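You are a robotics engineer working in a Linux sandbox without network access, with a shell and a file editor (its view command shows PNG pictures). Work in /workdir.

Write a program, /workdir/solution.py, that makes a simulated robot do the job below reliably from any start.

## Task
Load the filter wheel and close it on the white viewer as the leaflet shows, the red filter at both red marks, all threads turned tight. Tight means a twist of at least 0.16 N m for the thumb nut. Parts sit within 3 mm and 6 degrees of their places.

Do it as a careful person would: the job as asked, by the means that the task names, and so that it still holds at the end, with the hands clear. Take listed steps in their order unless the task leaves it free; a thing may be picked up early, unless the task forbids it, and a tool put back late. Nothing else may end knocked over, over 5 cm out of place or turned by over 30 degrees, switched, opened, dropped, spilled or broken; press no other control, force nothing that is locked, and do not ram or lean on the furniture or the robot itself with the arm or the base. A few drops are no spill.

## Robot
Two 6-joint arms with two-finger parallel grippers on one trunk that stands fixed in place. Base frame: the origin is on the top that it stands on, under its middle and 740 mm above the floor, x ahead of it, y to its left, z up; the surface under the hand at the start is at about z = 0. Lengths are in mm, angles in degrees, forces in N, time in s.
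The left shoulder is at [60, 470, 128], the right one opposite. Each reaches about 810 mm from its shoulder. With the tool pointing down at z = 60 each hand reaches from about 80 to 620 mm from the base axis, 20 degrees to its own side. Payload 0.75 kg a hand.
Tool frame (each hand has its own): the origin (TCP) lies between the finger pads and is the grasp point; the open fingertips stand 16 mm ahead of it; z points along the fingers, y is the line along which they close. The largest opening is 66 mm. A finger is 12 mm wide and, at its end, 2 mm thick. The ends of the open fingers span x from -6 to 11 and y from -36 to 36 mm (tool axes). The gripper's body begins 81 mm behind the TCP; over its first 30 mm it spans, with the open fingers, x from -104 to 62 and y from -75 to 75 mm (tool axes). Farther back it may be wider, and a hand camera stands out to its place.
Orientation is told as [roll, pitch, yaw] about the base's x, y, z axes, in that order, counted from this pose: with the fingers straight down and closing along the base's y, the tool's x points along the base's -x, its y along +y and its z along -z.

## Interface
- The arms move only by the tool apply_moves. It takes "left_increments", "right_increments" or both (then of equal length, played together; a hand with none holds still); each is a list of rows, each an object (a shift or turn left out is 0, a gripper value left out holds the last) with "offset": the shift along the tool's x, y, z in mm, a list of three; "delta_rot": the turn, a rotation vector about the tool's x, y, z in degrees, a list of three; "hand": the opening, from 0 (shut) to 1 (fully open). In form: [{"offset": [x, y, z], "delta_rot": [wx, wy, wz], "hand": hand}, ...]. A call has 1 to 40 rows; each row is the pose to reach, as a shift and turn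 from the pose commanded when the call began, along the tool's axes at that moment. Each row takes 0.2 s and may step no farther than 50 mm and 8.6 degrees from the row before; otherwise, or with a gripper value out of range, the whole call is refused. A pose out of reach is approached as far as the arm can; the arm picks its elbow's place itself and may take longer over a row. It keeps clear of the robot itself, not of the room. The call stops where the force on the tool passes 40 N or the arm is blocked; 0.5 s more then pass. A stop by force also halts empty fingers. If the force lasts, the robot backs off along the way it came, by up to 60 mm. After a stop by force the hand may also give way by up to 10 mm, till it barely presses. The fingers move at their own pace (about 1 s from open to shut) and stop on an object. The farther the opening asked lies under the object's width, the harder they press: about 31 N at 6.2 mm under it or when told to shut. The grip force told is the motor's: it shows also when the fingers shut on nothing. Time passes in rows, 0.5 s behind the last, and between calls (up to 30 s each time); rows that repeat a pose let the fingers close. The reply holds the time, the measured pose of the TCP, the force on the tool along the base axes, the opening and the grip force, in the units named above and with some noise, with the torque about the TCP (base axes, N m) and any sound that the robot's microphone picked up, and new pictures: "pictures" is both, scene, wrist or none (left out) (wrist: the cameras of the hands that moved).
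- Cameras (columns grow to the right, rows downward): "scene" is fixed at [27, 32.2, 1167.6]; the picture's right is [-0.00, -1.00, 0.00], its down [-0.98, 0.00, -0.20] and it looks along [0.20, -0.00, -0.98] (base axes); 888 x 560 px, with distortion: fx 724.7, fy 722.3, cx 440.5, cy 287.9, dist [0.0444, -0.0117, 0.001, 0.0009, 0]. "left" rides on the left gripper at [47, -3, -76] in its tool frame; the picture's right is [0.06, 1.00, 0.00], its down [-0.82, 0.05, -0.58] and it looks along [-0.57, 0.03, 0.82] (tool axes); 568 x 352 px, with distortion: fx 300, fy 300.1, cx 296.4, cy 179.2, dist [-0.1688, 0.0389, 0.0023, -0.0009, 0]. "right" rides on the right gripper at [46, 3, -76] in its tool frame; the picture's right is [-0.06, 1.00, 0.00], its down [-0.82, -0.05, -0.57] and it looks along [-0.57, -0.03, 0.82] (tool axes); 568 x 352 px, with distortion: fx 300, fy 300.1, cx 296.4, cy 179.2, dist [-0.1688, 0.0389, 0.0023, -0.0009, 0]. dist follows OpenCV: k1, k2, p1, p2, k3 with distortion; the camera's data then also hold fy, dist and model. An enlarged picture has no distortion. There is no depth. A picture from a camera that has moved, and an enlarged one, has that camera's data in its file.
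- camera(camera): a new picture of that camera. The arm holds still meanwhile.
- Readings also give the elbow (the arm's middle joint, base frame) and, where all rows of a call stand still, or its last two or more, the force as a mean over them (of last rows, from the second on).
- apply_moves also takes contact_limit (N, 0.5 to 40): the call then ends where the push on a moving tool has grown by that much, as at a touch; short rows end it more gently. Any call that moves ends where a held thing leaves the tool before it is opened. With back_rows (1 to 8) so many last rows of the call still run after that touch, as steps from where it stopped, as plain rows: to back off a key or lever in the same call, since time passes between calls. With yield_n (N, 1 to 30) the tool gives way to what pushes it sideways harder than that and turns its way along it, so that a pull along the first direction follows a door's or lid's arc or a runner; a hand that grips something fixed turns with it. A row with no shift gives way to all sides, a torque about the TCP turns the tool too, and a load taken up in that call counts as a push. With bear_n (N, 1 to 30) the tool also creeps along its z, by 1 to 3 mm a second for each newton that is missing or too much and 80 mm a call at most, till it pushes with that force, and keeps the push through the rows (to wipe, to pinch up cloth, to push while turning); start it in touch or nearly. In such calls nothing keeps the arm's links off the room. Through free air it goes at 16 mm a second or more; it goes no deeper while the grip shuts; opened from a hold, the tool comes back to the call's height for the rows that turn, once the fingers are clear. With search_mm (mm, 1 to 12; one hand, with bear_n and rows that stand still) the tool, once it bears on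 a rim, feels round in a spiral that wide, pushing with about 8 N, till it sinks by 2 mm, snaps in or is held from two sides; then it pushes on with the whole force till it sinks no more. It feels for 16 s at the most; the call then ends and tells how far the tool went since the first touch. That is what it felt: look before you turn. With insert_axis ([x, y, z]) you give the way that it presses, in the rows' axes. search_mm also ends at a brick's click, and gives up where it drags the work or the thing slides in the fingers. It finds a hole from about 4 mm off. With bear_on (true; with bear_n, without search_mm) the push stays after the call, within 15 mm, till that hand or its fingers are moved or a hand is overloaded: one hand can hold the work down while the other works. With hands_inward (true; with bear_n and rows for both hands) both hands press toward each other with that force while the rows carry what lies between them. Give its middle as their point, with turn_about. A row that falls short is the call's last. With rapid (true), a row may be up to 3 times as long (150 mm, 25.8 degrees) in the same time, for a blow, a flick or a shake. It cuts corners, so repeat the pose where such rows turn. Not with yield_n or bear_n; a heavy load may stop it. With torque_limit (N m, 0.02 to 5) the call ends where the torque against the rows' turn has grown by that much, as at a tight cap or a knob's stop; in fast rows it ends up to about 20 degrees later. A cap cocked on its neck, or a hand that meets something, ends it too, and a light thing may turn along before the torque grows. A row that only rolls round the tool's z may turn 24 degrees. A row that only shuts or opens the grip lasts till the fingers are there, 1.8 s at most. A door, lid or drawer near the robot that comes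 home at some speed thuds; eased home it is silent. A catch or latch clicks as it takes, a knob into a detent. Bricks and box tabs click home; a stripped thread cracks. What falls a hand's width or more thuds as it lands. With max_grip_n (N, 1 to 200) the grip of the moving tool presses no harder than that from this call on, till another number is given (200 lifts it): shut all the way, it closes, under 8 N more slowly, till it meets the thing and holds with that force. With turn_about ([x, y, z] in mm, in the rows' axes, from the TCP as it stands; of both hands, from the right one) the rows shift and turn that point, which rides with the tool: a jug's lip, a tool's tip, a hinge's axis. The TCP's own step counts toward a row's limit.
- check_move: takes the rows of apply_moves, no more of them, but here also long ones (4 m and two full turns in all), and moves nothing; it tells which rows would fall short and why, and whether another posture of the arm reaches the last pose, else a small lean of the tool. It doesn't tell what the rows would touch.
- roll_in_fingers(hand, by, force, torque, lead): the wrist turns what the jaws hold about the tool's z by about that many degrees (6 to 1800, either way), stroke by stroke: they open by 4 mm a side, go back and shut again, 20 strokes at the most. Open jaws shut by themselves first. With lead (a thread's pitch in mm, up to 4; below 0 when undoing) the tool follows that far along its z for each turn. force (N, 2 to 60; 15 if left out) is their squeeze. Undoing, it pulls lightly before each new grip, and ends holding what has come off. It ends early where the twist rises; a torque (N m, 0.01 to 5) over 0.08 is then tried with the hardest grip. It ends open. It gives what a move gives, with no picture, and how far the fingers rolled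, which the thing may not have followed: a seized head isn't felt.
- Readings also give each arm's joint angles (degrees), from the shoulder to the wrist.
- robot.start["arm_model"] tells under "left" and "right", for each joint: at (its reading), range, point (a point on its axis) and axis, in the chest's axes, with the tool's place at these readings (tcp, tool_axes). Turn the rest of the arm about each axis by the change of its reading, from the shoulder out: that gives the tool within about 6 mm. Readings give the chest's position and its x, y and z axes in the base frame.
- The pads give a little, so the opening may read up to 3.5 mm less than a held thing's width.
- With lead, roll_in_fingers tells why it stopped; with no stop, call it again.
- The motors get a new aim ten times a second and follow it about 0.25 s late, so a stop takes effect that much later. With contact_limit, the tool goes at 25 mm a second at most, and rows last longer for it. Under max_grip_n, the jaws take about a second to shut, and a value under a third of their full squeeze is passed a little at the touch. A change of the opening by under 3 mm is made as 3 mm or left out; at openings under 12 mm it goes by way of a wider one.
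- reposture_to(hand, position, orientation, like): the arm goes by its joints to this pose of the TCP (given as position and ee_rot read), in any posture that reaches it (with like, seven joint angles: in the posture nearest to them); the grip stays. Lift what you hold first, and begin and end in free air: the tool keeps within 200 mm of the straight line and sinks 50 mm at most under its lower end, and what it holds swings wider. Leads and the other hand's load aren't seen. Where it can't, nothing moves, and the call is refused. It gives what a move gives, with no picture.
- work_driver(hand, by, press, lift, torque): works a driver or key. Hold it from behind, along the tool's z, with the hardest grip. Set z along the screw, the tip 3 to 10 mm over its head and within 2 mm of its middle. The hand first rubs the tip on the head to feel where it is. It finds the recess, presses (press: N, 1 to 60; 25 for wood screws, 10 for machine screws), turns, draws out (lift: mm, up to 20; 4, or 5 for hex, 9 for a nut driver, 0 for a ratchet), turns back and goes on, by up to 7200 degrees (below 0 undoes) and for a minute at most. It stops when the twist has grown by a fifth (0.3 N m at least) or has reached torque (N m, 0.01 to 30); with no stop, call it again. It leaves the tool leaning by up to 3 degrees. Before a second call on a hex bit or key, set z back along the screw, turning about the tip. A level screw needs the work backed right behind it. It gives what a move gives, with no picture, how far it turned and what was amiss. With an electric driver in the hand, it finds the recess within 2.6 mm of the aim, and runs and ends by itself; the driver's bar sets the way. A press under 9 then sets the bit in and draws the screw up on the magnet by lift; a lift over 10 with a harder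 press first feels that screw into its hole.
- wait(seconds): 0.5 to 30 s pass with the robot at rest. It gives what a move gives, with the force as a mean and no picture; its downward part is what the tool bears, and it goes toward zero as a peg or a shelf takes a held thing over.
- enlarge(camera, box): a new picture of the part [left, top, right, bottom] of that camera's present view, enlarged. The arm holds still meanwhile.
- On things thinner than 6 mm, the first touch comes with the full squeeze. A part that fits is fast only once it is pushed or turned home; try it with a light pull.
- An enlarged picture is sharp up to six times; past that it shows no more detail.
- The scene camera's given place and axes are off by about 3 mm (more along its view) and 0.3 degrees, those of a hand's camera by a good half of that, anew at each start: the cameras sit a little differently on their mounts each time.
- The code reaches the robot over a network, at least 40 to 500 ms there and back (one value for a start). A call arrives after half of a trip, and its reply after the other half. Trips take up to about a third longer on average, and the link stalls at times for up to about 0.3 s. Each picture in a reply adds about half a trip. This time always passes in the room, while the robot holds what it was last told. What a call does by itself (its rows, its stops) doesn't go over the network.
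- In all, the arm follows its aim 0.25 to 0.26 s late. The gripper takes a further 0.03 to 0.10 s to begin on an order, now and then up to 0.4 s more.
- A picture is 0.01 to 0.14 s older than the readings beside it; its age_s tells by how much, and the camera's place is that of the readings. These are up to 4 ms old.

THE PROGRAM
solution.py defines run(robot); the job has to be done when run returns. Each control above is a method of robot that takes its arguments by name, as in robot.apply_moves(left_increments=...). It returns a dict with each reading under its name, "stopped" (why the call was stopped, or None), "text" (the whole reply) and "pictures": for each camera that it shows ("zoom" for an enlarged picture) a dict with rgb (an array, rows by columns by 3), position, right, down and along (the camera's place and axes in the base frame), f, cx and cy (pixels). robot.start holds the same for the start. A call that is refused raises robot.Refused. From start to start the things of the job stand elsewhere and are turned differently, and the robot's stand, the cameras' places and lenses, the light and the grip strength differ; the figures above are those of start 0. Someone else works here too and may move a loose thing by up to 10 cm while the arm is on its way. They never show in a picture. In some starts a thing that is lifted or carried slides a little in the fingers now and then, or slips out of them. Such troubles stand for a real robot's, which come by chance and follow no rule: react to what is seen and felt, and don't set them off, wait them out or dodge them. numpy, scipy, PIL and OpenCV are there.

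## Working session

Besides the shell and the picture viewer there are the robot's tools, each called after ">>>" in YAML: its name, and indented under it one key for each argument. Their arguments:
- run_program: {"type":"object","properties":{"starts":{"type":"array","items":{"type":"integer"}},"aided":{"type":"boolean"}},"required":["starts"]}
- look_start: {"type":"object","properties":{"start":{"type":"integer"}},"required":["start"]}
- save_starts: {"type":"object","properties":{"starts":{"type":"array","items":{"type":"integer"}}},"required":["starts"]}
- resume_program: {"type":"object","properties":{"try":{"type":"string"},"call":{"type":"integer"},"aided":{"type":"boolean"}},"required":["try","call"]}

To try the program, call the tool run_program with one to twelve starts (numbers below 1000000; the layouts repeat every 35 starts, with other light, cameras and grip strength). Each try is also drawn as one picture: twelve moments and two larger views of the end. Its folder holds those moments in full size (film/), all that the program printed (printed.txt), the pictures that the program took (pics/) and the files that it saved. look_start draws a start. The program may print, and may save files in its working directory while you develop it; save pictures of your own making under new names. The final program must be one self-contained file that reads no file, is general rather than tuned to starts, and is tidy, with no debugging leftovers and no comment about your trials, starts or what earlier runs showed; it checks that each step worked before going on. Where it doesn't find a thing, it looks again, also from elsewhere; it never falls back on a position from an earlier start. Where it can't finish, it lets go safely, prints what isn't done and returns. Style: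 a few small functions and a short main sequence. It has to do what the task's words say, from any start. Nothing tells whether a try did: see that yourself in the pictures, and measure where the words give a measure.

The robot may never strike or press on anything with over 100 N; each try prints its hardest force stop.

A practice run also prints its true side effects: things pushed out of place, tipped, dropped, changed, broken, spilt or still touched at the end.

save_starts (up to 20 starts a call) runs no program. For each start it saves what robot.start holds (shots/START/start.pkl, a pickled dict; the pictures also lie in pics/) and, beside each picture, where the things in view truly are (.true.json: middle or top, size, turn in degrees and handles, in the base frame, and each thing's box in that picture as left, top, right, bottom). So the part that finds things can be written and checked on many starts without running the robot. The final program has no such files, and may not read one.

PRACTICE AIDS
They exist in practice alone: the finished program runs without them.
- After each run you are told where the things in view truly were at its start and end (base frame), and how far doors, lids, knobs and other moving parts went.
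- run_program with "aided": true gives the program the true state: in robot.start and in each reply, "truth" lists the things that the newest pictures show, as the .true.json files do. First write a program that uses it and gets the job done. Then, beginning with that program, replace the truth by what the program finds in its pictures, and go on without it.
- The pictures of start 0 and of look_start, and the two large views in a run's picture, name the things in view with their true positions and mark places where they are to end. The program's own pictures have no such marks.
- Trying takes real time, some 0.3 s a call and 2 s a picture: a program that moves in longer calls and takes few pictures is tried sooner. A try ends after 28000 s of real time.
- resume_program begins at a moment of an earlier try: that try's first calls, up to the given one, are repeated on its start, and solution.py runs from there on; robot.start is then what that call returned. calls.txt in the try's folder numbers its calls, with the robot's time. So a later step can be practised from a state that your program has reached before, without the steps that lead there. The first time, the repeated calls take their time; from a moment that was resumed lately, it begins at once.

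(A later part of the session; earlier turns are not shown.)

```bash
cd /workdir && cat src/e_view.py src/f_world.py src/g_plan.py
```

```text
# -------------------------------------------------------------------- seeing

class View:
    """A picture freed of distortion; camera(state) gives the pose it was taken from."""

    def __init__(self, picture, camera, arm=None):
        self.camera, self.maps = camera, {}
        lens = np.array([[picture["f"], 0, picture["cx"]], [0, picture.get("fy", picture["f"]), picture["cy"]], [0, 0, 1]])
        margin = 40
        self.focal, self.centre = lens.diagonal()[:2], lens[:2, 2] + margin
        rgb = picture["rgb"].astype(np.float32)
        self.size = np.array(rgb.shape[1::-1]) + 2 * margin
        grid = cv2.initUndistortRectifyMap(lens, np.array(picture.get("dist", [0.] * 5)), None,
                                           lens + np.outer([margin, margin, 0], [0, 0, 1]), tuple(self.size), cv2.CV_32FC1)
        self.rgb = cv2.remap(rgb, *grid, cv2.INTER_CUBIC, borderMode=cv2.BORDER_REPLICATE).clip(0, 255)
        free = cv2.remap(np.ones(rgb.shape[:2], np.uint8), *grid, cv2.INTER_NEAREST)
        free[[0, -1]] = free[:, [0, -1]] = 0
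        for finger in arm.fingers(arm.width) if arm else ():
            corners = self.project(apply(inv(camera(arm.belief.x)) @ arm.frame(), finger))
            cv2.fillConvexPoly(free, cv2.convexHull(corners.astype(np.int32)), 0)
        self.free = cv2.erode(free, np.ones((7, 7))) > 0
        self.rgb = cv2.GaussianBlur(self.rgb, (0, 0), .6)
        lit = self.rgb[self.free & (self.rgb.min(2) > 60) & (np.ptp(self.rgb, axis=2) < 50)]
        grey = np.median(lit, 0) if len(lit) else np.full(3, 150, np.float32)
        self.hsv = cv2.cvtColor(self.rgb * (150 / grey), cv2.COLOR_RGB2HSV)

    def project(self, X):
        return X[..., :2] / np.maximum(X[..., 2:], 1) * self.focal + self.centre

    def at(self, image, u):
        u = np.clip(u + .5, 0, self.size - 1).astype(int)
        return image[u[..., 1], u[..., 0]]

    def tint(self, hue, u=None):
        """The strength of a colour, in the whole picture or at the pixels u."""
        hsv = self.hsv if u is None else self.at(self.hsv, u)
        return hsv[..., 1] * hsv[..., 2] * np.exp(-(wrap(hsv[..., 0] - hue) / (30 if hue > 90 else 14)) ** 4)

    def slopes(self, shape):
        """The direction in which brightness, or the shape's colour, grows at each pixel."""
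        key = shape.hue, shape.faint
        if key not in self.maps:
            image = self.rgb.mean(2) if shape.hue is None else self.tint(shape.hue)
            slope = np.stack(np.gradient(cv2.GaussianBlur(np.log(image + 25), (0, 0), 1.1))[::-1], -1)
            self.maps[key] = slope * (self.free / (radial(slope) + shape.faint / 2))[..., None]
        return self.maps[key]

    def suits(self, shape, T):
        """Whether a colourless part is as dark, or as light, as it should be."""
        rim = shape.key[self.outline(T, shape.key)[2], :3] * [.9, .9, 1]
        _, saturation, value = self.at(self.hsv, self.project(apply(T, rim))).T
        return shape.hue is not None or np.median(saturation * value) < 22 and (np.median(value) < 75) == shape.dark

    def red_dot(self, T):
        """By how much the wheel is truly turned from the pose T; None if its dot doesn't show."""
        u = self.project(apply(T, np.c_[SIX * 75.5, [9] * 6]))
        red = self.tint(HUES["red"], u) * self.at(self.free, u)
        return 60 * red.argmax() if red.max() > max(15, 3 * np.sort(red)[-2]) else None

    def outline(self, T, edges):
        """Pixels of edge samples, their outward normals, and whether their side shows."""
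        X, along = apply(T, edges[:, :3]), rotate(T, edges[:, 3:6])
        along = along[..., :2] * X[..., 2:] - X[..., :2] * along[..., 2:]
        normal = along[..., ::-1] * [-1, 1] / (radial(along)[..., None] + 1e-9)
        outward = rotate(T, np.cross(edges[:, 3:6], [0, 0, 1]))
        return self.project(X), normal, (outward * X).sum(-1) * edges[:, 7] <= 0

    def facing(self, T, edges):
        """The edge samples whose side shows, thinned out to some pixels apart."""
        u, _, shows = self.outline(T, edges)
        marks = np.r_[0, radial(np.diff(u, axis=0)).clip(0, 3).cumsum()] // 3
        return edges[shows & (np.diff(marks, prepend=-1) > 0)]

    def visible(self, T, edges, solids):
        """The edge samples that are in the picture and behind none of the (pose, shape) solids."""
        edges = self.facing(T, edges)
        edges = edges[self.at(self.free, self.project(apply(T, edges[:, :3])))]
        for place, shape in solids:
            X, eye = apply(inv(place) @ T, edges[:, :3]), inv(place)[:3, 3]
            rise = np.linspace(.4, shape.top - .4, min(shape.top, 50)) - X[:, 2:]
            rays = X[:, None] + (rise / (eye[2] - X[:, 2:]))[..., None] * (eye - X)[:, None]
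            edges = edges[~((rise > .7) & shape.solid(rays)).any(1)]
        return edges

    def score(self, shape, edges, poses):
        """How well the picture's slopes follow the edges at each of the poses."""
        scores = []
        for some in np.array_split(poses, len(poses) // 1000 + 1):
            u, normal, shows = self.outline(some, edges)
            agree = (self.at(self.slopes(shape), u) * normal).sum(-1)
            agree = np.where(edges[:, 6], agree * edges[:, 6], abs(agree)).clip(0)
            scores.append((agree * agree * agree * shows).sum(-1) / (shows.sum(-1) + 1))
        return np.concatenate(scores)

    def trace(self, shape, edges, T, reach):
        """Points of the picture's edges within reach (pixels) of the samples, their normals, and which exist."""
        u, normal, _ = self.outline(T, edges)
        steps = np.arange(-reach - 2, reach + 2.1, .5)
        lines = u[:, None] + steps[:, None] * normal[:, None]
        sideways = normal[:, None, ::-1] * [1, -1]
        level = np.mean([cv2.remap(self.rgb, (lines + k * sideways).astype(np.float32), None, cv2.INTER_LINEAR)
                         for k in (-1, 0, 1)], 0)
        slope = 2 * gaussian_filter1d(level, 1, axis=1, order=1)
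        slope = np.where(edges[:, 6:7], slope.mean(2) * edges[:, 6:7], np.sqrt((slope ** 2).mean(2)))
        peaks = (slope >= np.roll(slope, 1, 1)) & (slope > np.roll(slope, -1, 1)) & (abs(steps) <= reach)
        peaks &= slope > shape.faint * (level.mean(2) + 25) / 2
        if shape.hue is not None:
            peaks &= self.tint(shape.hue, lines) > 10
        i, j = np.arange(len(u)), (peaks * slope * np.exp(-(steps / reach) ** 2)).argmax(1)
        a, b, c = slope[i, j - 1], slope[i, j], slope[i, j + 1]
        shift = steps[j] + .25 * (a - c) / np.minimum(a - 2 * b + c, -1e-6)
        return u + shift[:, None] * normal, normal, peaks[i, j]


@dataclass
class Fit:
    pose: np.ndarray
    weight: np.ndarray   # information matrix
    share: float         # of the visible edge samples, those that the picture bears out
    whole: float         # the same of all that face the camera
    score: float
    surprise: float      # squared distance from the expected pose, in standard deviations

    def merit(self):
        return self.share - self.surprise / 150


def home_in(view, shape, edges, start, spread):
    """The best scoring pose around start, from ever tighter clouds of trial poses."""
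    random = np.random.default_rng(0)
    root = np.linalg.cholesky(spread)
    best = np.zeros((1, 6))
    for scale, count in ((1.4, 1500), (.4, 500), (.15, 300)):
        trials = np.vstack([best, np.resize(best, (count, 6)) + scale * random.normal(size=(count, 6))])
        scores = view.score(shape, edges, start @ motion(trials @ root.T)) - .003 * (trials ** 2).sum(1)
        best = trials[np.argsort(-scores)[:12]]
    return start @ motion(root @ best[0])


def fit(view, thing, others, expected, covariance, spread):
    """Fit a thing's edges to the picture, near its expected pose in the camera's frame."""
    shape, prior = thing.shape, inv(covariance + FIT_NOISE)
    edges = view.visible(expected, thing.edges, others + [(expected, shape)])
    if len(edges) < 20:
        return None
    T = home_in(view, shape, edges[::len(edges) // 100 + 1], expected, spread + FIT_NOISE)
    for reach in (5, 3, 2, 1.5):
        if reach > 2:
            edges = view.visible(T, thing.edges, others + [(T, shape)])
        if len(edges) < 20:
            return None
        points, normal, found = view.trace(shape, edges, T, reach)
        for _ in range(3):
            near = T @ motion(np.eye(7, 6, -1) * .01)
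            misses = ((view.project(apply(near, edges[:, :3])) - points) * normal).sum(-1)
            miss, J = misses[0], (misses[1:] - misses[0]) * 100
            trust = found / (1 + (miss * 3 / reach) ** 2) ** 2
            weight = (J * trust) @ J.T
            T = T @ motion(-inv(weight + prior) @ (J @ (trust * miss) + prior @ twist(inv(expected) @ T)))
    off, good = twist(inv(expected) @ T), found & (abs(miss) < 1 + .15 * view.focal[0] / T[2, 3])
    return Fit(T, weight, good.mean(), good.sum() / len(view.facing(T, thing.edges)),
               view.score(shape, edges, T[None])[0], off @ prior @ off)


TABLE = np.mgrid[-60:660:2.5, -660:660:2.5, 0:1].reshape(3, -1).T


class World:
    """The arms, the things and how pictures tell where they are."""

    def __init__(self, start):
        self.belief = belief = Belief()
        self.arms = [Arm(belief, start, side) for side in ("left", "right")]
        self.scene = belief.block([6, 6, 8, .3, .3, .3])
        shapes = dict(leaflet=LEAFLET, viewer=VIEWER, wheel=WHEEL, cover=COVER, **FILTERS, nut=NUT)
        self.things = {name: Thing(belief, name, shape) for name, shape in shapes.items()}

    def known(self, but=None):
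        return [thing for thing in self.things.values() if not thing.root().lost and thing is not but]

    def lost(self):
        return [thing for thing in self.things.values() if thing.lost]

    def hand_view(self, arm, picture):
        return View(picture, arm.camera, arm)

    def scene_view(self, picture):
        axes = np.eye(4)
        axes[:3, :3] = Rotation.from_matrix(np.transpose([picture[k] for k in ("right", "down", "along")])).as_matrix()
        return View(picture, lambda x: pose(*picture["position"]) @ motion(x[..., self.scene]) @ axes)

    def match(self, view, thing, roughly=None):
        """Fit a thing where it is believed to be; roughly bounds how far from there it is sought."""
        T, _, C = self.belief.predict(lambda x: inv(view.camera(x)) @ thing.frame(x))
        eye = inv(view.camera(self.belief.x))
        others = [(eye @ t.frame(), t.shape) for t in self.known(but=thing)]
        return fit(view, thing, others, T, C, C if roughly is None else inv(inv(C) + np.diag(1 / np.square(roughly))))

    def accept(self, view, thing, result):
        self.belief.update(lambda x: inv(view.camera(x)) @ thing.frame(x), result.pose, result.weight)

    def track(self, view, thing):
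        """True if the thing is about where it is believed to be, False if not, None if that place doesn't show."""
        result = self.match(view, thing)
        if result is None:
            return None
        if result.share < .8 or result.surprise > 15:
            before = self.belief.P.copy()
            thing.loosen(thing.jolt())
            shifted = self.match(view, thing)
            if shifted and shifted.share > .65 and shifted.merit() > result.merit() + .1:
                result = shifted
            else:
                self.belief.P = before
        if result.share < (.4 if thing.held() else .55) or result.surprise > 40:
            return False
        self.accept(view, thing, result)
        return True

    def review(self, view, within=2000):
        """Track the known things within a distance from the camera, the big and near ones first."""
        eye = view.camera(self.belief.x)[:3, 3]
        away = {thing: norm(thing.frame()[:3, 3] - eye) for thing in self.known()}
        order = sorted(away, key=lambda thing: away[thing] / min(thing.shape.radius, 80))
        return {thing: self.track(view, thing) if away[thing] < within else None for thing in order}

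    def search(self, view):
        for thing in self.lost():
            self.seek(view, thing)

    def marks(self, thing):
        """The shape by which a thing is sought: the rim of the topmost disc that lies on it, or else its own."""
        for disc in self.things["cover"], self.things["wheel"]:
            if disc is not thing and disc.root() is thing:
                key = disc.shape.key + np.eye(8)[2] * (inv(thing.frame()) @ disc.frame())[2, 3]
                return replace(thing.shape, key=key, faint=disc.shape.faint, pivot=0, period=80)
        return thing.shape

    def candidates(self, view, thing, shape):
        """The likeliest poses of a thing anywhere on the table."""
        eye = inv(view.camera(self.belief.x))
        X = apply(eye @ pose(z=shape.key[:, 2].mean()), TABLE)
        spots = TABLE[view.at(view.free, view.project(X)) & (X[:, 2] > 50)]
        spots = spots[room(self, spots) > 0]
        turns = heading(thing.place) + np.resize([0, 3, -3, 6, -6, 9, -9], len(spots))
        poses = pose(spots[:, 0], spots[:, 1], rz=turns) @ pose(-shape.pivot)
        scores = view.score(shape, shape.key[::len(shape.key) // 70 + 1], eye @ poses)
        places = []
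        while len(places) < 4 and scores.max(initial=0) > .15:
            turned = pose(shape.pivot, rz=np.arange(-shape.period, shape.period + 1, 3) / 2) @ pose(-shape.pivot)
            turned = poses[scores.argmax()] @ turned
            places.append(turned[view.score(shape, shape.more[::3], eye @ turned).argmax()])
            scores[radial(spots - spots[scores.argmax()]) < 15] = -1
        return places

    def seek(self, view, thing):
        """Look for a lost thing all over the table."""
        last, marks, results = thing.place, self.marks(thing), []
        size, least = 2 + thing.shape.radius / 25, .45 if marks is thing.shape else .3
        for place in self.candidates(view, thing, marks):
            thing.put(None, place, ANYWHERE)
            result = self.match(view, thing, (size, size, 99, 99, 99, 4))
            if result and result.share > .68 and result.whole > least and result.score > .3 and result.surprise < 25:
                turn = view.red_dot(result.pose) if thing.shape is WHEEL else 0
                if turn is not None and view.suits(thing.shape, result.pose):
                    results.append((result.whole * result.score, len(results), place, turn, result))
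        if not results:
            thing.place, thing.lost = last, True
            return
        *_, thing.place, turn, result = max(results)
        self.accept(view, thing, result)
        if turn:
            thing.put(None, thing.local() @ pose(rz=turn), ANYWHERE)
            self.track(view, thing)


# ------------------------------------------------------------------ planning

@dataclass
class Handling:
    height: float        # of the fingertips over the part's bottom
    width: float         # between the fingers
    grip_step: int       # turn between the ways to grip it
    seat_step: int       # turn between the ways it fits
    entry: float         # height over its seat at which it meets its guide
    home: float          # height over its seat under which it is safely in
    most_tilt: int = 30  # of the hand that sets it in


HANDLING = dict(wheel=Handling(14, 28, 60, 360, 45, 6), cover=Handling(7, 44, 10, 60, 11, 5),
                nut=Handling(6.5, 30, 10, 10, 2.5, 1.8, 0), **{colour: Handling(8, 40, 10, 10, 5, 4) for colour in HUES})
CARRY = 108          # height of the fingertips, or of a held part's bottom, that clears the viewer's post
FOOT = 118           # the robot keeps a hand this far from the foot of its arm
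TOO_COSTLY = 25


@dataclass
class Way:
    cost: float
    arm: Arm
    grip: np.ndarray     # the tool's pose in the part's frame


def grip_pose(height, yaw, tilt):
    """The tool's pose in a part's frame; tilt leans the fingertips toward the direction yaw."""
    return pose(z=height, rz=yaw) @ pose(ry=-tilt) @ DOWN @ pose(z=-16)


def raised(tool, rise):
    return pose(z=rise) @ tool


def headroom(tool):
    return np.maximum(CARRY + 20 - tool[..., 2, 3], 25)


def hovering(tool):
    """The pose straight above a tool pose at which the hand is clear of everything."""
    return raised(tool, headroom(tool))


def overlook(tool):
    """A pose above a tool pose, and so far back that the camera sees what the fingers are going to."""
    rise = headroom(tool)
    back = 30 - rise * radial(tool[..., :3, 2]) / tool[..., 2, 2]
    return pose(-back * tool[..., 1, 1], back * tool[..., 0, 1], rise) @ tool


def hand_points(width):
    """Points on the hand in the tool frame, and the room that each should have."""
    points = [[x * (6 + .25 * s), y * (width / 2 + 2 + .42 * s), 16 - s, 1 + .2 * s]
              for s in (0, 8, 20, 35, 60) for x in (-1, 1) for y in (-1, 1)]
    points += [[x, y, z, 15] for x in (-104, -20, 62) for y in (-75, 0, 75) for z in (-81, -150)]
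    return np.array(points)[:, :3], np.array(points)[:, 3]


def room(world, X, but=()):
    """How far the points X are from the camera's stand, the arms' feet and the things."""
    def from_block(P, half, radius, top):
        return np.maximum(radial((abs(P[..., :2]) - half).clip(0)) - radius, P[..., 2] - top)

    gaps = [from_block(X, 0, 52, 70), from_block(X, 0, 32, 900)]
    for arm in world.arms:
        gaps += [from_block(X - arm.base, 0, 105, -105), from_block(X - arm.base, 0, 55, 40)]
    for thing in world.known():
        if thing not in but and not thing.held():
            P = apply(inv(thing.frame()), X)
            gaps += [from_block(P, *block) for block in thing.shape.blocks]
            if thing.shape is LEAFLET:
                gaps.append(np.max([.5 * P[..., 2] - .87 * P[..., 0], abs(P[..., 1]) - 210, P[..., 2] - 265], 0) - 8)
    return np.min(gaps, 0)


def costs_at(world, arm, thing, tool):
    """Costs of holding a thing with the tool at these poses, and of coming from above; endless if out of reach."""
    tools = np.array([tool, hovering(tool), overlook(tool)])
    q = arm.aim(tools)
    points, wanted = hand_points(HANDLING[thing.name].width + 12)
    gap = (room(world, apply(tools, points), but=[thing]) - wanted).min(-1)
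    foot = (norm(apply(arm.forward(q), points) - arm.base * [1, 1, 0], axis=-1) - wanted).min(-1) - FOOT
    spare = (np.minimum(q - LOWEST[arm.side], HIGHEST[arm.side] - q) * [3, 1, 1, 1, 1, 1]).min(-1)
    costs = (2 * np.exp(-gap / 2) + 10 * np.exp(-foot / 5) + 6 * np.exp(-spare / 12)
             + (q[..., 5] / 120) ** 2 + (q[..., 3] / 40) ** 2)
    return np.where(spare > 0, costs, np.inf).max(0)


def plan(world, thing, start, seat, most_tilt=45, arms=None):
    """The best way to take a thing from the pose start to the pose seat."""
    how = HANDLING[thing.name]
    yaws, turns = np.arange(0, 36, how.grip_step // 10), np.arange(0, 36, how.seat_step // 10)
    tilts, ways = np.arange(0, most_tilt + 1, 5)[:, None], []
    grips = grip_pose(how.height, np.arange(36) * 10, tilts)
    for arm in arms or world.arms:
        take, leave = (costs_at(world, arm, thing, frame @ grips) for frame in (start, seat))
        costs = take[:, yaws] + leave[:, (yaws[:, None] + turns) % 36].min(-1) + (tilts / 15) ** 2
        ways.append(Way(costs.min(), arm, grips[:, yaws].reshape(-1, 4, 4)[costs.argmin()]))
    return min(ways, key=lambda way: way.cost)


def best_turn(world, thing, seat):
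    """The cost of setting a held thing in a seat, and the turn in it that suits the arm best."""
    turns = pose(rz=np.arange(0, 360, HANDLING[thing.name].seat_step))
    costs = costs_at(world, thing.parent, thing, seat @ turns @ inv(thing.local()))
    return costs.min(), turns[costs.argmin()]


def waystation(world, thing, seat):
    """A free place on the table where a thing can be set down to be gripped anew for its seat."""
    def cost(place):
        there = best_turn(world, thing, place)[0] if thing.held() else plan(world, thing, thing.frame(), place).cost
        return there + min(plan(world, thing, place, seat, HANDLING[thing.name].most_tilt).cost, 1000)

    spots = np.mgrid[120:480:60, -420:421:60, 0:1].reshape(3, -1).T
    gaps = room(world, spots, but=[thing])
    spots = spots[gaps >= min(thing.shape.radius + 25, gaps.max())]
    turns = (0, 90, -90) if thing.shape is WHEEL else (0,)
    return min((pose(*spot, rz=heading(seat) + turn) for spot in spots for turn in turns), key=cost)
```

>>> run_program:
  starts: [0,3,14,4]

```text
start 0: the program ran to its end; ended at 842 s after 522 calls; force stops 0; side effects: none; picture: runs/019_start0/film.png
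truly, at the start (base frame, mm): filter viewer middle [326.0, 8.0, 44.0], turned -80.0 degrees; filter wheel middle [310.0, 292.0, 15.0], turned -167.0 degrees; red filter middle [190.0, -374.0, 8.0], turned 99.0 degrees; yellow filter middle [199.0, 488.0, 8.0], turned 144.0 degrees; blue filter middle [492.0, 466.0, 8.0], turned 153.0 degrees; orange filter middle [283.0, -437.0, 8.0], turned 3.0 degrees; green filter middle [241.0, -189.0, 8.0], turned -147.0 degrees; purple filter middle [69.0, -227.0, 8.0], turned 26.0 degrees; wheel cover middle [400.0, -239.0, 8.0], turned -68.0 degrees; thumb nut middle [472.0, 99.0, 9.0], turned 164.0 degrees; leaflet middle [614.0, 50.0, 133.0], turned -90.0 degrees
truly, at the end (base frame, mm): filter viewer middle [316.0, 38.0, 44.0], turned -82.0 degrees; filter wheel middle [316.0, 37.0, 57.0], turned -82.0 degrees; red filter middle [265.0, 30.0, 53.0], turned 46.0 degrees; yellow filter middle [296.0, -10.0, 53.0], turned -154.0 degrees; blue filter middle [348.0, -4.0, 53.0], turned 96.0 degrees; orange filter middle [368.0, 44.0, 53.0], turned 30.0 degrees; green filter middle [336.0, 86.0, 53.0], turned -146.0 degrees; purple filter middle [284.0, 78.0, 53.0], turned -55.0 degrees; wheel cover middle [316.0, 37.0, 68.0], turned -22.0 degrees; thumb nut middle [316.0, 38.0, 86.0], turned 68.0 degrees

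start 3: the program ran to its end; ended at 823 s after 496 calls; force stops 0; side effects: none; picture: runs/019_start3/film.png
truly, at the start (base frame, mm): filter viewer middle [287.0, 33.0, 44.0], turned -171.0 degrees; filter wheel middle [360.0, 278.0, 15.0], turned 74.0 degrees; red filter middle [168.0, -357.0, 8.0], turned 127.0 degrees; yellow filter middle [249.0, 418.0, 8.0], turned -95.0 degrees; blue filter middle [366.0, 427.0, 8.0], turned 155.0 degrees; orange filter middle [364.0, -367.0, 8.0], turned -129.0 degrees; green filter middle [152.0, -119.0, 8.0], turned -77.0 degrees; purple filter middle [66.0, -216.0, 8.0], turned 27.0 degrees; wheel cover middle [363.0, -189.0, 8.0], turned 72.0 degrees; thumb nut middle [428.0, 79.0, 9.0], turned 77.0 degrees; leaflet middle [604.0, 42.0, 133.0], turned -88.0 degrees
truly, at the end (base frame, mm): filter viewer middle [273.0, 63.0, 44.0], turned -174.0 degrees; filter wheel middle [273.0, 62.0, 57.0], turned -175.0 degrees; red filter middle [269.0, 114.0, 53.0], turned -41.0 degrees; yellow filter middle [226.0, 85.0, 53.0], turned -143.0 degrees; blue filter middle [230.0, 33.0, 53.0], turned 66.0 degrees; orange filter middle [277.0, 11.0, 53.0], turned -83.0 degrees; green filter middle [320.0, 41.0, 53.0], turned -120.0 degrees; purple filter middle [315.0, 92.0, 53.0], turned 27.0 degrees; wheel cover middle [273.0, 63.0, 68.0], turned 125.0 degrees; thumb nut middle [273.0, 63.0, 93.0], turned -78.0 degrees; large lens cell middle [390.0, -860.0, 10.0], turned -90.0 degrees; aperture ring middle [270.0, -880.0, 9.0], turned -90.0 degrees
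truly, parts that move: light switch rocker turns from -7 (shut) to 7 (open) degrees: 7 at the start, 7 to 7 on the way, 7 at the end
Not finished: the nut could not be put in its place

start 14: the program ran to its end; ended at 898 s after 670 calls; force stops 0; side effects: none; picture: runs/019_start14/film.png
truly, at the start (base frame, mm): filter viewer middle [299.0, -8.0, 44.0], turned 69.0 degrees; filter wheel middle [284.0, 261.0, 15.0], turned 174.0 degrees; red filter middle [256.0, -554.0, 8.0], turned -47.0 degrees; yellow filter middle [100.0, 317.0, 8.0], turned -11.0 degrees; blue filter middle [265.0, 457.0, 8.0], turned 99.0 degrees; orange filter middle [411.0, -464.0, 8.0], turned 92.0 degrees; green filter middle [275.0, -176.0, 8.0], turned 123.0 degrees; purple filter middle [168.0, -223.0, 8.0], turned 0.0 degrees; wheel cover middle [399.0, -273.0, 8.0], turned -2.0 degrees; thumb nut middle [564.0, 258.0, 9.0], turned -9.0 degrees; leaflet middle [614.0, -50.0, 133.0], turned -90.0 degrees
truly, at the end (base frame, mm): filter viewer middle [280.0, 26.0, 44.0], turned 71.0 degrees; filter wheel middle [280.0, 26.0, 57.0], turned 71.0 degrees; red filter middle [329.0, 9.0, 53.0], turned 161.0 degrees; yellow filter middle [320.0, 60.0, 53.0], turned 109.0 degrees; blue filter middle [271.0, 77.0, 53.0], turned 33.0 degrees; orange filter middle [231.0, 43.0, 53.0], turned -138.0 degrees; green filter middle [241.0, -8.0, 53.0], turned 95.0 degrees; purple filter middle [290.0, -25.0, 53.0], turned -2.0 degrees; wheel cover middle [280.0, 26.0, 68.0], turned 72.0 degrees; thumb nut middle [280.0, 26.0, 93.0], turned -147.0 degrees
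Not finished: the nut could not be put in its place

start 4: the program ran to its end; ended at 725 s after 521 calls; force stops 0; side effects: none; picture: runs/019_start4/film.png
truly, at the start (base frame, mm): filter viewer middle [285.0, 24.0, 44.0], turned -87.0 degrees; filter wheel middle [329.0, 223.0, 15.0], turned 94.0 degrees; red filter middle [42.0, -285.0, 8.0], turned 142.0 degrees; yellow filter middle [16.0, 139.0, 8.0], turned -111.0 degrees; blue filter middle [97.0, 297.0, 8.0], turned -5.0 degrees; orange filter middle [394.0, -424.0, 8.0], turned -45.0 degrees; green filter middle [234.0, -187.0, 8.0], turned 24.0 degrees; purple filter middle [237.0, -289.0, 8.0], turned -96.0 degrees; wheel cover middle [359.0, -215.0, 8.0], turned 91.0 degrees; thumb nut middle [430.0, 49.0, 9.0], turned -93.0 degrees; leaflet middle [564.0, 0.0, 133.0], turned -90.0 degrees
truly, at the end (base frame, mm): filter viewer middle [283.0, 19.0, 44.0], turned -86.0 degrees; filter wheel middle [283.0, 19.0, 57.0], turned -86.0 degrees; red filter middle [231.0, 16.0, 53.0], turned 59.0 degrees; yellow filter middle [260.0, -27.0, 53.0], turned -145.0 degrees; blue filter middle [311.0, -24.0, 53.0], turned 100.0 degrees; orange filter middle [334.0, 23.0, 53.0], turned -32.0 degrees; green filter middle [305.0, 66.0, 53.0], turned 19.0 degrees; purple filter middle [253.0, 62.0, 53.0], turned -32.0 degrees; wheel cover middle [283.0, 19.0, 68.0], turned 93.0 degrees; thumb nut middle [283.0, 19.0, 86.0], turned -43.0 degrees
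```

```bash
cd /workdir && for s in 0 3 14 4; do echo "== $s"; grep -E "found|TROUBLE|STOPPED|wheelyaw|> install|recover|turn_to" runs/019_start$s/log.txt | cut -c1-130 | awk 'NR>11'; done
```

```text
== 0
5 c3   v2 found red [ 198.6 -378.1   -0. ] 11
66 c32  wheelyaw 0.1
66 c32  > install blue wheel
125 c78  wheelyaw -1.4
125 c78  > install yellow wheel
202 c116   v39 found yellow [356.6 182.9   0. ] 98
243 c145  wheelyaw -1.1
243 c145  > install red wheel
304 c189  wheelyaw 1.1
304 c189  > install purple wheel
355 c223  wheelyaw 1.3
355 c223  > install green wheel
437 c291  wheelyaw 1.3
437 c291  > install orange wheel
484 c324  wheelyaw 1.3
484 c324  > turn_to_mark wheel viewer
517 c342  wheelyaw -0.1
517 c342  > install cover wheel
564 c375  wheelyaw -0.1
564 c375  > install nut viewer
616 c411    STOPPED stopped in row 7 (left hand): the held thing left the tool; the commanded pose is now the measured one
628 c416    TROUBLE the nut is not on the post
628 c416   > recover nut
642 c420    v142 found viewer [307.5  29.3  -0. ] -172
672 c440    STOPPED stopped in row 6 (left hand): the held thing left the tool; the commanded pose is now the measured one
695 c452    STOPPED stopped in row 3 (left hand): the held thing left the tool; the commanded pose is now the measured one
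826 c514    STOPPED stopped in row 3 (left hand): the torque grew by the amount asked; the commanded pose is now the measured one
835 c521  wheelyaw -0.1
== 3
5 c4   v3 found nut [432.   79.8  -0. ] 9
76 c38  wheelyaw -0.1
76 c38  > install blue wheel
114 c64  wheelyaw -0.1
114 c64  > install yellow wheel
154 c93  wheelyaw -0.2
154 c93  > install red wheel
227 c132  wheelyaw -0.4
227 c132  > install purple wheel
246 c139   v49 found purple [ 161.1 -252.5   -0. ] -3
283 c162  wheelyaw -0.6
283 c162  > install green wheel
331 c197  wheelyaw -0.9
331 c197  > install orange wheel
362 c217  wheelyaw -0.9
362 c217  > turn_to_mark wheel viewer
362 c217  wheelyaw -0.9
362 c217  > install cover wheel
396 c241  wheelyaw -0.9
396 c241  > install nut viewer
432 c262    STOPPED stopped in row 7 (left hand): the held thing left the tool; the commanded pose is now the measured one
444 c267    TROUBLE the nut is not on the post
444 c267   > recover nut
459 c274    v101 found viewer [278.8  56.8   0.1] 96
482 c285     STOPPED stopped in row 3 (left hand): the held thing left the tool; the commanded pose is now the measured one
482 c285     TROUBLE a move was stopped: stopped in row 3 (left hand): the held thing left the tool; the commanded pose is now the
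482 c285    TROUBLE a move was stopped: stopped in row 3 (left hand): the held thing left the tool; the commanded pose is now the 
482 c285   > recover nut
569 c338    TROUBLE not found: nut
569 c338   > recover nut
654 c390    TROUBLE not found: nut
654 c390   > recover nut
735 c442    TROUBLE not found: nut
735 c442   > recover nut
818 c494    TROUBLE not found: nut
818 c494   > recover nut
818 c494   TROUBLE the nut could not be put in its place
== 14
68 c28   v23 found purple [ 171.1 -222.9   -0. ] -5
113 c62  wheelyaw -0.3
113 c62  > install blue wheel
147 c91  wheelyaw -0.5
147 c91  > install yellow wheel
188 c123  wheelyaw -0.5
188 c123  > install red wheel
256 c175  wheelyaw -3.1
256 c175  > install purple wheel
284 c199  wheelyaw -3.1
284 c199  > install green wheel
310 c222  wheelyaw -3.1
310 c222  > install orange wheel
380 c283  wheelyaw -5.4
380 c283  > turn_to_mark wheel viewer
398 c299  wheelyaw -0.3
398 c299  > install cover wheel
445 c342  wheelyaw -0.3
445 c342  > install nut viewer
477 c363    STOPPED stopped in row 7 (left hand): the held thing left the tool; the commanded pose is now the measured one
488 c368    TROUBLE the nut is not on the post
488 c368   > recover nut
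544 c407    v173 found viewer [282.3  19.   -0. ] -18
574 c423     STOPPED stopped in row 3 (left hand): the held thing left the tool; the commanded pose is now the measured one
574 c423     TROUBLE a move was stopped: stopped in row 3 (left hand): the held thing left the tool; the commanded pose is now the
574 c423    TROUBLE a move was stopped: stopped in row 3 (left hand): the held thing left the tool; the commanded pose is now the 
574 c423   > recover nut
645 c476    TROUBLE not found: nut
645 c476   > recover nut
664 c491    v234 found nut [388.4 167.3  -0. ] -10
738 c546    TROUBLE not found: nut
738 c546   > recover nut
756 c561    v291 found nut [386.2 172.3   0. ] -13
830 c616    TROUBLE not found: nut
830 c616   > recover nut
894 c668    TROUBLE not found: nut
894 c668   > recover nut
894 c668   TROUBLE the nut could not be put in its place
== 4
5 c2   v1 found nut [431.4  46.4  -0. ] -10
60 c31  wheelyaw -0.0
60 c31  > install blue wheel
89 c56  wheelyaw -0.4
89 c56  > install yellow wheel
163 c110  wheelyaw -0.6
163 c110  > install red wheel
243 c168  wheelyaw -0.9
243 c168  > install purple wheel
277 c193  wheelyaw -3.8
277 c193  > install green wheel
307 c221  wheelyaw -3.7
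307 c221  > install orange wheel
394 c297  wheelyaw -8.3
394 c297  > turn_to_mark wheel viewer
412 c313  wheelyaw 0.3
412 c313  > install cover wheel
430 c321   v111 found cover [ 309.4 -156.8    0. ] 1
464 c353  wheelyaw 0.3
464 c353  > install nut viewer
530 c398    STOPPED stopped in row 4 (left hand): the held thing left the tool; the commanded pose is now the measured one
534 c402    TROUBLE the nut is not on the post
534 c402   > recover nut
549 c413     TROUBLE the nut slipped in the fingers
549 c413    TROUBLE the nut slipped in the fingers
549 c413   > recover nut
592 c454    STOPPED stopped in row 9 (left hand): the held thing left the tool; the commanded pose is now the measured one
711 c512    STOPPED stopped in row 6 (left hand): the torque grew by the amount asked; the commanded pose is now the measured one
719 c520  wheelyaw 0.3
```

```bash
cd /workdir && awk '/> install nut/{f=1} f' runs/019_start3/log.txt | head -90 | cut -c1-220
```

```text
396 c241  > install nut viewer
396 c241   > screw_on nut viewer
396 c241    > sight left nut
403 c242     mv r [-85.26, -41.7, 22.26, -6.53, 39.43, 37.87] miss [-0.6, 0.01, -0.65, 0.26, 0.26, -0.95] F [4.2, -1.8, 3.0]
408 c243     mv l [-70.03, 46.05, -31.31, -0.23, -27.12, 27.36] miss [-0.22, 0.06, -0.32, -0.14, 0.32, -0.29] F [-7.0, 7.4, -0.8]
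408 c244     v89 cov 0.85/2 [0.7 0.7 0.7 0.3 0.2 0.4] | whe 0.92/2 [-0.5  0.2  0.  -0.  -0.1  0.1] | lea 1.00/5 [-1.2 -0.2 -1.3 -0.   0.3 -0.1] | vie 1.00/7 | nut 0.93/1 [-0.1 -0.9 -0.1 -0.1  0.  -0.6]
408 c244    < sight True
408 c244    > approach left nut
411 c245     mv l [-1.16, 9.64, -1.45, -0.18, -7.84, -0.63] miss [-0.06, -0.18, -0.07, 0.23, 0.11, 0.14] F [0.8, -1.4, 2.2]
411 c246     v90 lea 1.00/0 [ 0.2 -0.   0.2  0.1 -0.  -0. ] | whe 0.46/2 [ 0.3 -0.4 -0.5  0.1  0.1 -0. ] | whe 0.38/2 [ 0.3 -0.3 -0.5  0.1  0.1  0.2] | vie 1.00/19 [-0.1  1.5  1.4 -0.4 -0.1  0.1] | vie 1.00/0 [-0.   2.5 
411 c246     settle 0 [-0.3  1.  -1.4 -0.2 -0.1  0. ]
413 c247     mv l [0.0, 1.44, 2.59, -0.21, -3.92, 0.0] miss [-0.01, 0.24, -0.21, 0.15, -0.15, 0.08] F [1.7, -0.6, 2.4]
413 c247     settle 1 [-0.8  0.8  1.2 -0.1 -0.1  0.1]
413 c248     v91 vie 1.00/2 [-0.   0.4  0.2 -0.1 -0.  -0. ] | nut 0.85/0 [-0.2  0.4  0.1  0.  -0.1 -0. ]
413 c248    < approach True
413 c248    > pick_up left nut
413 c248     > clasp left nut
415 c249     width 28.9 q [-44.2  55.5  49.8  -4.4  76.8  27.9]
417 c250     mv l [0.0, -1.19, -1.7, 0.01, 2.9, -0.03] miss [0.03, 0.52, 0.18, 0.0, -0.12, -0.05] F [1.0, -0.5, -4.5]
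417 c251     v92 vie 1.00/3 [-0.  -0.6 -0.3  0.1  0.1 -0.1] | nut 0.86/0 [ 0.1  0.  -0.2  0.1  0.1  0. ]
419 c252     mv l [0.0, -2.29, -13.82, 0.01, 16.12, -0.15] miss [-0.14, 0.47, 0.64, 0.05, -0.3, -0.29] F [-0.1, 1.4, -3.7]
419 c252    > carry nut viewer
419 c252     > sight left viewer
422 c253      mv l [-15.73, -19.92, 32.16, 0.17, -13.94, -26.37] miss [-0.22, -0.73, -0.41, 0.42, 0.06, -0.1] F [5.3, -7.7, 0.4]
422 c254      v93 cov 0.91/5 [ 1.8 -1.2  1.1  0.3 -0.1 -0.2] | vie 0.98/6 [-0.3 -0.4 -0.8  0.1  0.2  0.2] | nut 0.76/0 [-0. -0. -0.  0.  0.  0.] | nut 0.86/1 [ 0.1 -0.4 -2.4  2.6  0.5  0. ]
422 c254     < sight True
424 c255     mv l [0.37, 7.64, -8.1, -0.25, 1.4, 0.19] miss [0.07, -0.7, 0.21, 0.07, -0.03, 0.08] F [0.4, -0.7, 2.7]
424 c255    > line_up left nut
424 c256     v94 cov 0.79/3 [ 0.4  0.7  0.3 -0.  -0.2  0. ] | cov 0.79/3 [ 0.4  0.7  0.3 -0.  -0.2  0. ] | vie 0.93/1 [-0.  -0.  -0.3  0.   0.   0.1] | nut 0.67/0 [-0.  -0.1  0.  -0.2  0.  -0. ] | nut 0.67/0 [-0.1 -0.2 -
426 c257     mv l [-0.08, 0.0, 0.0, -0.0, -0.18, -0.17] miss [0.05, 0.29, 0.11, 0.0, 0.08, 0.05] F [-2.8, 4.5, -0.3]
426 c258     v95 cov 0.81/0 [-0.1  0.  -0.  -0.1 -0.1  0. ] | vie 0.93/1 [ 0.   0.  -0.2  0.1  0.   0.1] | nut 0.69/0 [-0.  -0.   0.  -0.1  0.1 -0. ] | nut 0.69/0 [ 0.  -0.3 -1.3  1.2  0.5  0. ]
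428 c259     mv l [-0.1, 0.0, 0.0, 0.11, -0.19, -0.17] miss [0.07, 0.04, -0.04, -0.12, 0.15, -0.35] F [-1.6, 2.7, 1.5]
428 c259    < [0.1 0.4 0.  0.5 0.2 0.4] gap 9.9
428 c259    > lower left nut
429 c260     mv l [0.0, 1.67, 0.0, 0.0, 0.0, 0.0] miss [-0.05, -0.47, 0.31, 0.09, -0.51, -0.02] F [0.5, -0.8, 2.0]
429 c261     v96 cov 0.83/1 [ 0.4  0.4  0.8 -0.1 -0.1  0. ] | vie 0.86/0 [ 0.   0.  -0.1  0.  -0.  -0. ] | nut 0.61/0 [-0.   0.1 -0.1 -0.1 -0.1  0. ] | nut 0.73/1 [ 0.4 -0.4 -2.6  2.2 -0.4  0. ]
429 c261     misfit nut [ 0.9 -1.9] [ 0.4 -0.8 -2.8  2.6 -0.3  0.4]
429 c261    < lower True
432 c262    STOPPED stopped in row 7 (left hand): the held thing left the tool; the commanded pose is now the measured one
432 c262    TEXT stopped in row 7 (left hand): the held thing left the tool; the commanded pose is now the measured one
432 c262    roll -150.5 got -117.6 Mz 0.04 w 0.0 25.8 nutz 22.1
436 c263    roll 267.2 got 266.9 Mz 0.02 w 0.0 25.7 nutz 85.3
436 c263    > let_go left nut
438 c264     mv l [0.0, 0.0, 0.0, 0.0, 0.0, 0.0] miss [0.02, 0.06, -0.1, -0.07, -0.22, 0.13] F [3.6, -7.4, 0.5]
444 c266    roll -300.4 got -300.1 Mz -0.01 w 40.8 0.0 nutz 84.4
444 c267    v97 cov 0.32/1 [0.  0.1 0.6 0.  0.1 0.2] | cov 0.31/1 [-0.6  1.5  0.1  0.1  0.1 -1.3] | vie 0.47/21 [-0.2  6.6  1.   0.4  0.  -0.1] | vie 0.84/3 [ 0.1  7.1 -0.5  0.1 -0.1 -1.8] | nut 0.26/3 | nut 0.24/3
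444 c267    TROUBLE the nut is not on the post
444 c267   > recover nut
446 c268    mv l [0.0, -0.74, -3.58, 0.01, 4.32, -0.07] miss [-0.02, -0.45, 0.28, -0.01, -0.31, -0.49] F [-0.3, -1.2, -4.3]
446 c268   > screw_on nut viewer
446 c268    > sight left nut
452 c269     mv l [1.78, -7.23, 12.2, 1.04, -4.8, 152.27] miss [0.22, 0.04, -0.33, 0.16, -0.07, -0.45] F [4.6, -7.3, 0.9]
452 c270     v98 cov 0.32/3 [ 0.4  4.6 -0.4 -0.1  0.  -0.5] | cov 0.31/2 [ 1.   5.4 -0.  -0.   0.1  2.4] | vie 0.54/1 [ 0.1  1.3 -0.3  0.1  0.   0. ] | vie 0.54/0 [ 0.   1.3 -0.3  0.1  0.   0. ] | nut 0.19/9 | nut 0.18/9
452 c270    < sight False
459 c271    mv l [87.76, -35.56, 13.9, -0.28, 34.07, -0.54] miss [0.28, 0.72, -0.55, -0.37, 0.02, 0.57] F [5.2, 2.1, 2.9]
459 c271    mv r [0.71, 0.38, 0.21, -0.14, -0.29, 0.96] miss [0.24, 0.82, 0.03, -0.07, -0.43, 0.01] F [-0.5, 0.2, 0.6]
459 c272    v99 lea 1.00/0
459 c273    v100 
459 c274    v101 lea 1.00/1
459 c274    v101 found viewer [278.8  56.8   0.1] 96
459 c274    > sight left nut
470 c275     mv l [-87.24, 29.82, -5.52, 0.34, -36.59, 1.43] miss [-0.1, -0.01, 0.16, 0.12, -0.17, 0.04] F [-2.7, 4.6, -0.5]
470 c276     v102 cov 0.88/2 [ 0.1 -2.   0.1  0.2 -0.1 -0.1] | vie 0.96/3 [ 0.3 -0.2 -0.4  0.   0.2  0.1] | nut 0.70/0 | nut 0.71/0
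470 c276    < sight True
470 c276    > approach left nut
472 c277     mv l [-0.06, 6.39, -10.09, -0.0, 3.92, -0.24] miss [-0.09, -0.85, 0.08, 0.13, 0.33, -0.19] F [-3.0, 4.7, -2.3]
472 c278     v103 cov 0.79/0 [-0.2 -0.4 -0.1  0.  -0.2  0.1] | cov 0.79/0 [-0.2 -0.4 -0.   0.  -0.2  0.1] | vie 0.91/1 [-0.   0.1 -0.3  0.1  0.1  0.1] | nut 0.84/0
474 c279     mv l [0.02, 0.84, 0.0, 0.0, -0.52, 0.0] miss [-0.03, 0.66, -0.09, 0.01, -0.2, -0.17] F [-3.1, 4.5, -1.2]
474 c279     settle 1 [-1.2 -0.2  5.  -0.1  0.3 -0.1]
476 c280     mv l [0.03, 0.43, 3.3, 0.0, -4.01, 0.0] miss [-0.02, 0.33, -0.39, 0.05, 0.22, 0.03] F [1.4, -1.5, 3.8]
476 c280     settle 1 [-0.9  0.   0.7 -0.2  0.2 -0.1]
476 c281     v104 cov 0.83/2 [ 0.4  0.1  0.6 -0.2 -0.  -0.1] | vie 0.92/0 [ 0.   0.1  0.   0.   0.  -0.1] | nut 0.78/1 | nut 0.76/1
476 c281    < approach True
476 c281    > pick_up left nut
476 c281     > clasp left nut
478 c282     width 28.1 q [-59.9  35.4  68.4  -3.5  78.6   2.5]
479 c283     mv l [0.0, -0.84, -2.55, -0.0, 3.39, 0.02] miss [0.05, 0.94, 1.57, -0.28, -0.2, -0.03] F [-4.2, 7.1, -25.8]
479 c284     v105 cov 0.32/1 [ 0.  -0.2 -0.1  0.   0.   0.1] | cov 0.38/2 [ 0.2 -0.1  0.   0.1  0.1  7.2] | vie 0.00/0 [ 0.  0. -0.  0. -0. -0.] | vie 0.58/1 [-0.   3.6 -0.1  0.   0.  -0.6] | nut 0.73/7 [-0.4 -0.  -4.  -
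482 c285     STOPPED stopped in row 3 (left hand): the held thing left the tool; the commanded pose is now the measured one
482 c285     TEXT stopped in row 3 (left hand): the held thing left the tool; the commanded pose is now the measured one
482 c285     TROUBLE a move was stopped: stopped in row 3 (left hand): the held thing left the tool; the commanded pose is now the measured one
482 c285    TROUBLE a move was stopped: stopped in row 3 (left hand): the held thing left the tool; the commanded pose is now the measured one
482 c285   > recover nut
484 c286   > screw_on nut viewer
489 c287    mv l [87.08, -36.37, 17.52, -0.07, 30.11, -1.79] miss [-0.99, -0.14, 0.2, 0.43, -0.24, -0.88] F [4.3, 2.9, 2.6]
489 c287    mv r [-0.27, -0.96, -0.19, -0.04, 0.43, -0.06] miss [-0.01, -0.57, -0.73, -0.05, 0.6, -0.27] F [1.3, 0.2, -3.4]
489 c288    v106 cov 0.48/4 | cov 0.54/5 | vie 0.42/0 | vie 0.52/13 | whe 0.13/0 | whe 0.14/0 | lea 1.00/0
489 c289    v107 cov 0.93/65 | cov 0.92/62 | vie 0.53/17 | vie 0.95/4 | whe 0.76/1 | whe 0.75/0
489 c290    v108 cov 0.95/1 | vie 0.75/2 | vie 0.79/0 | whe 0.78/0 | whe 0.77/0 | lea 1.00/0
489 c291    v109 cov 1.00/1 | vie 0.51/0 | vie 0.94/7 | whe 0.30/0 | whe 0.31/0
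```

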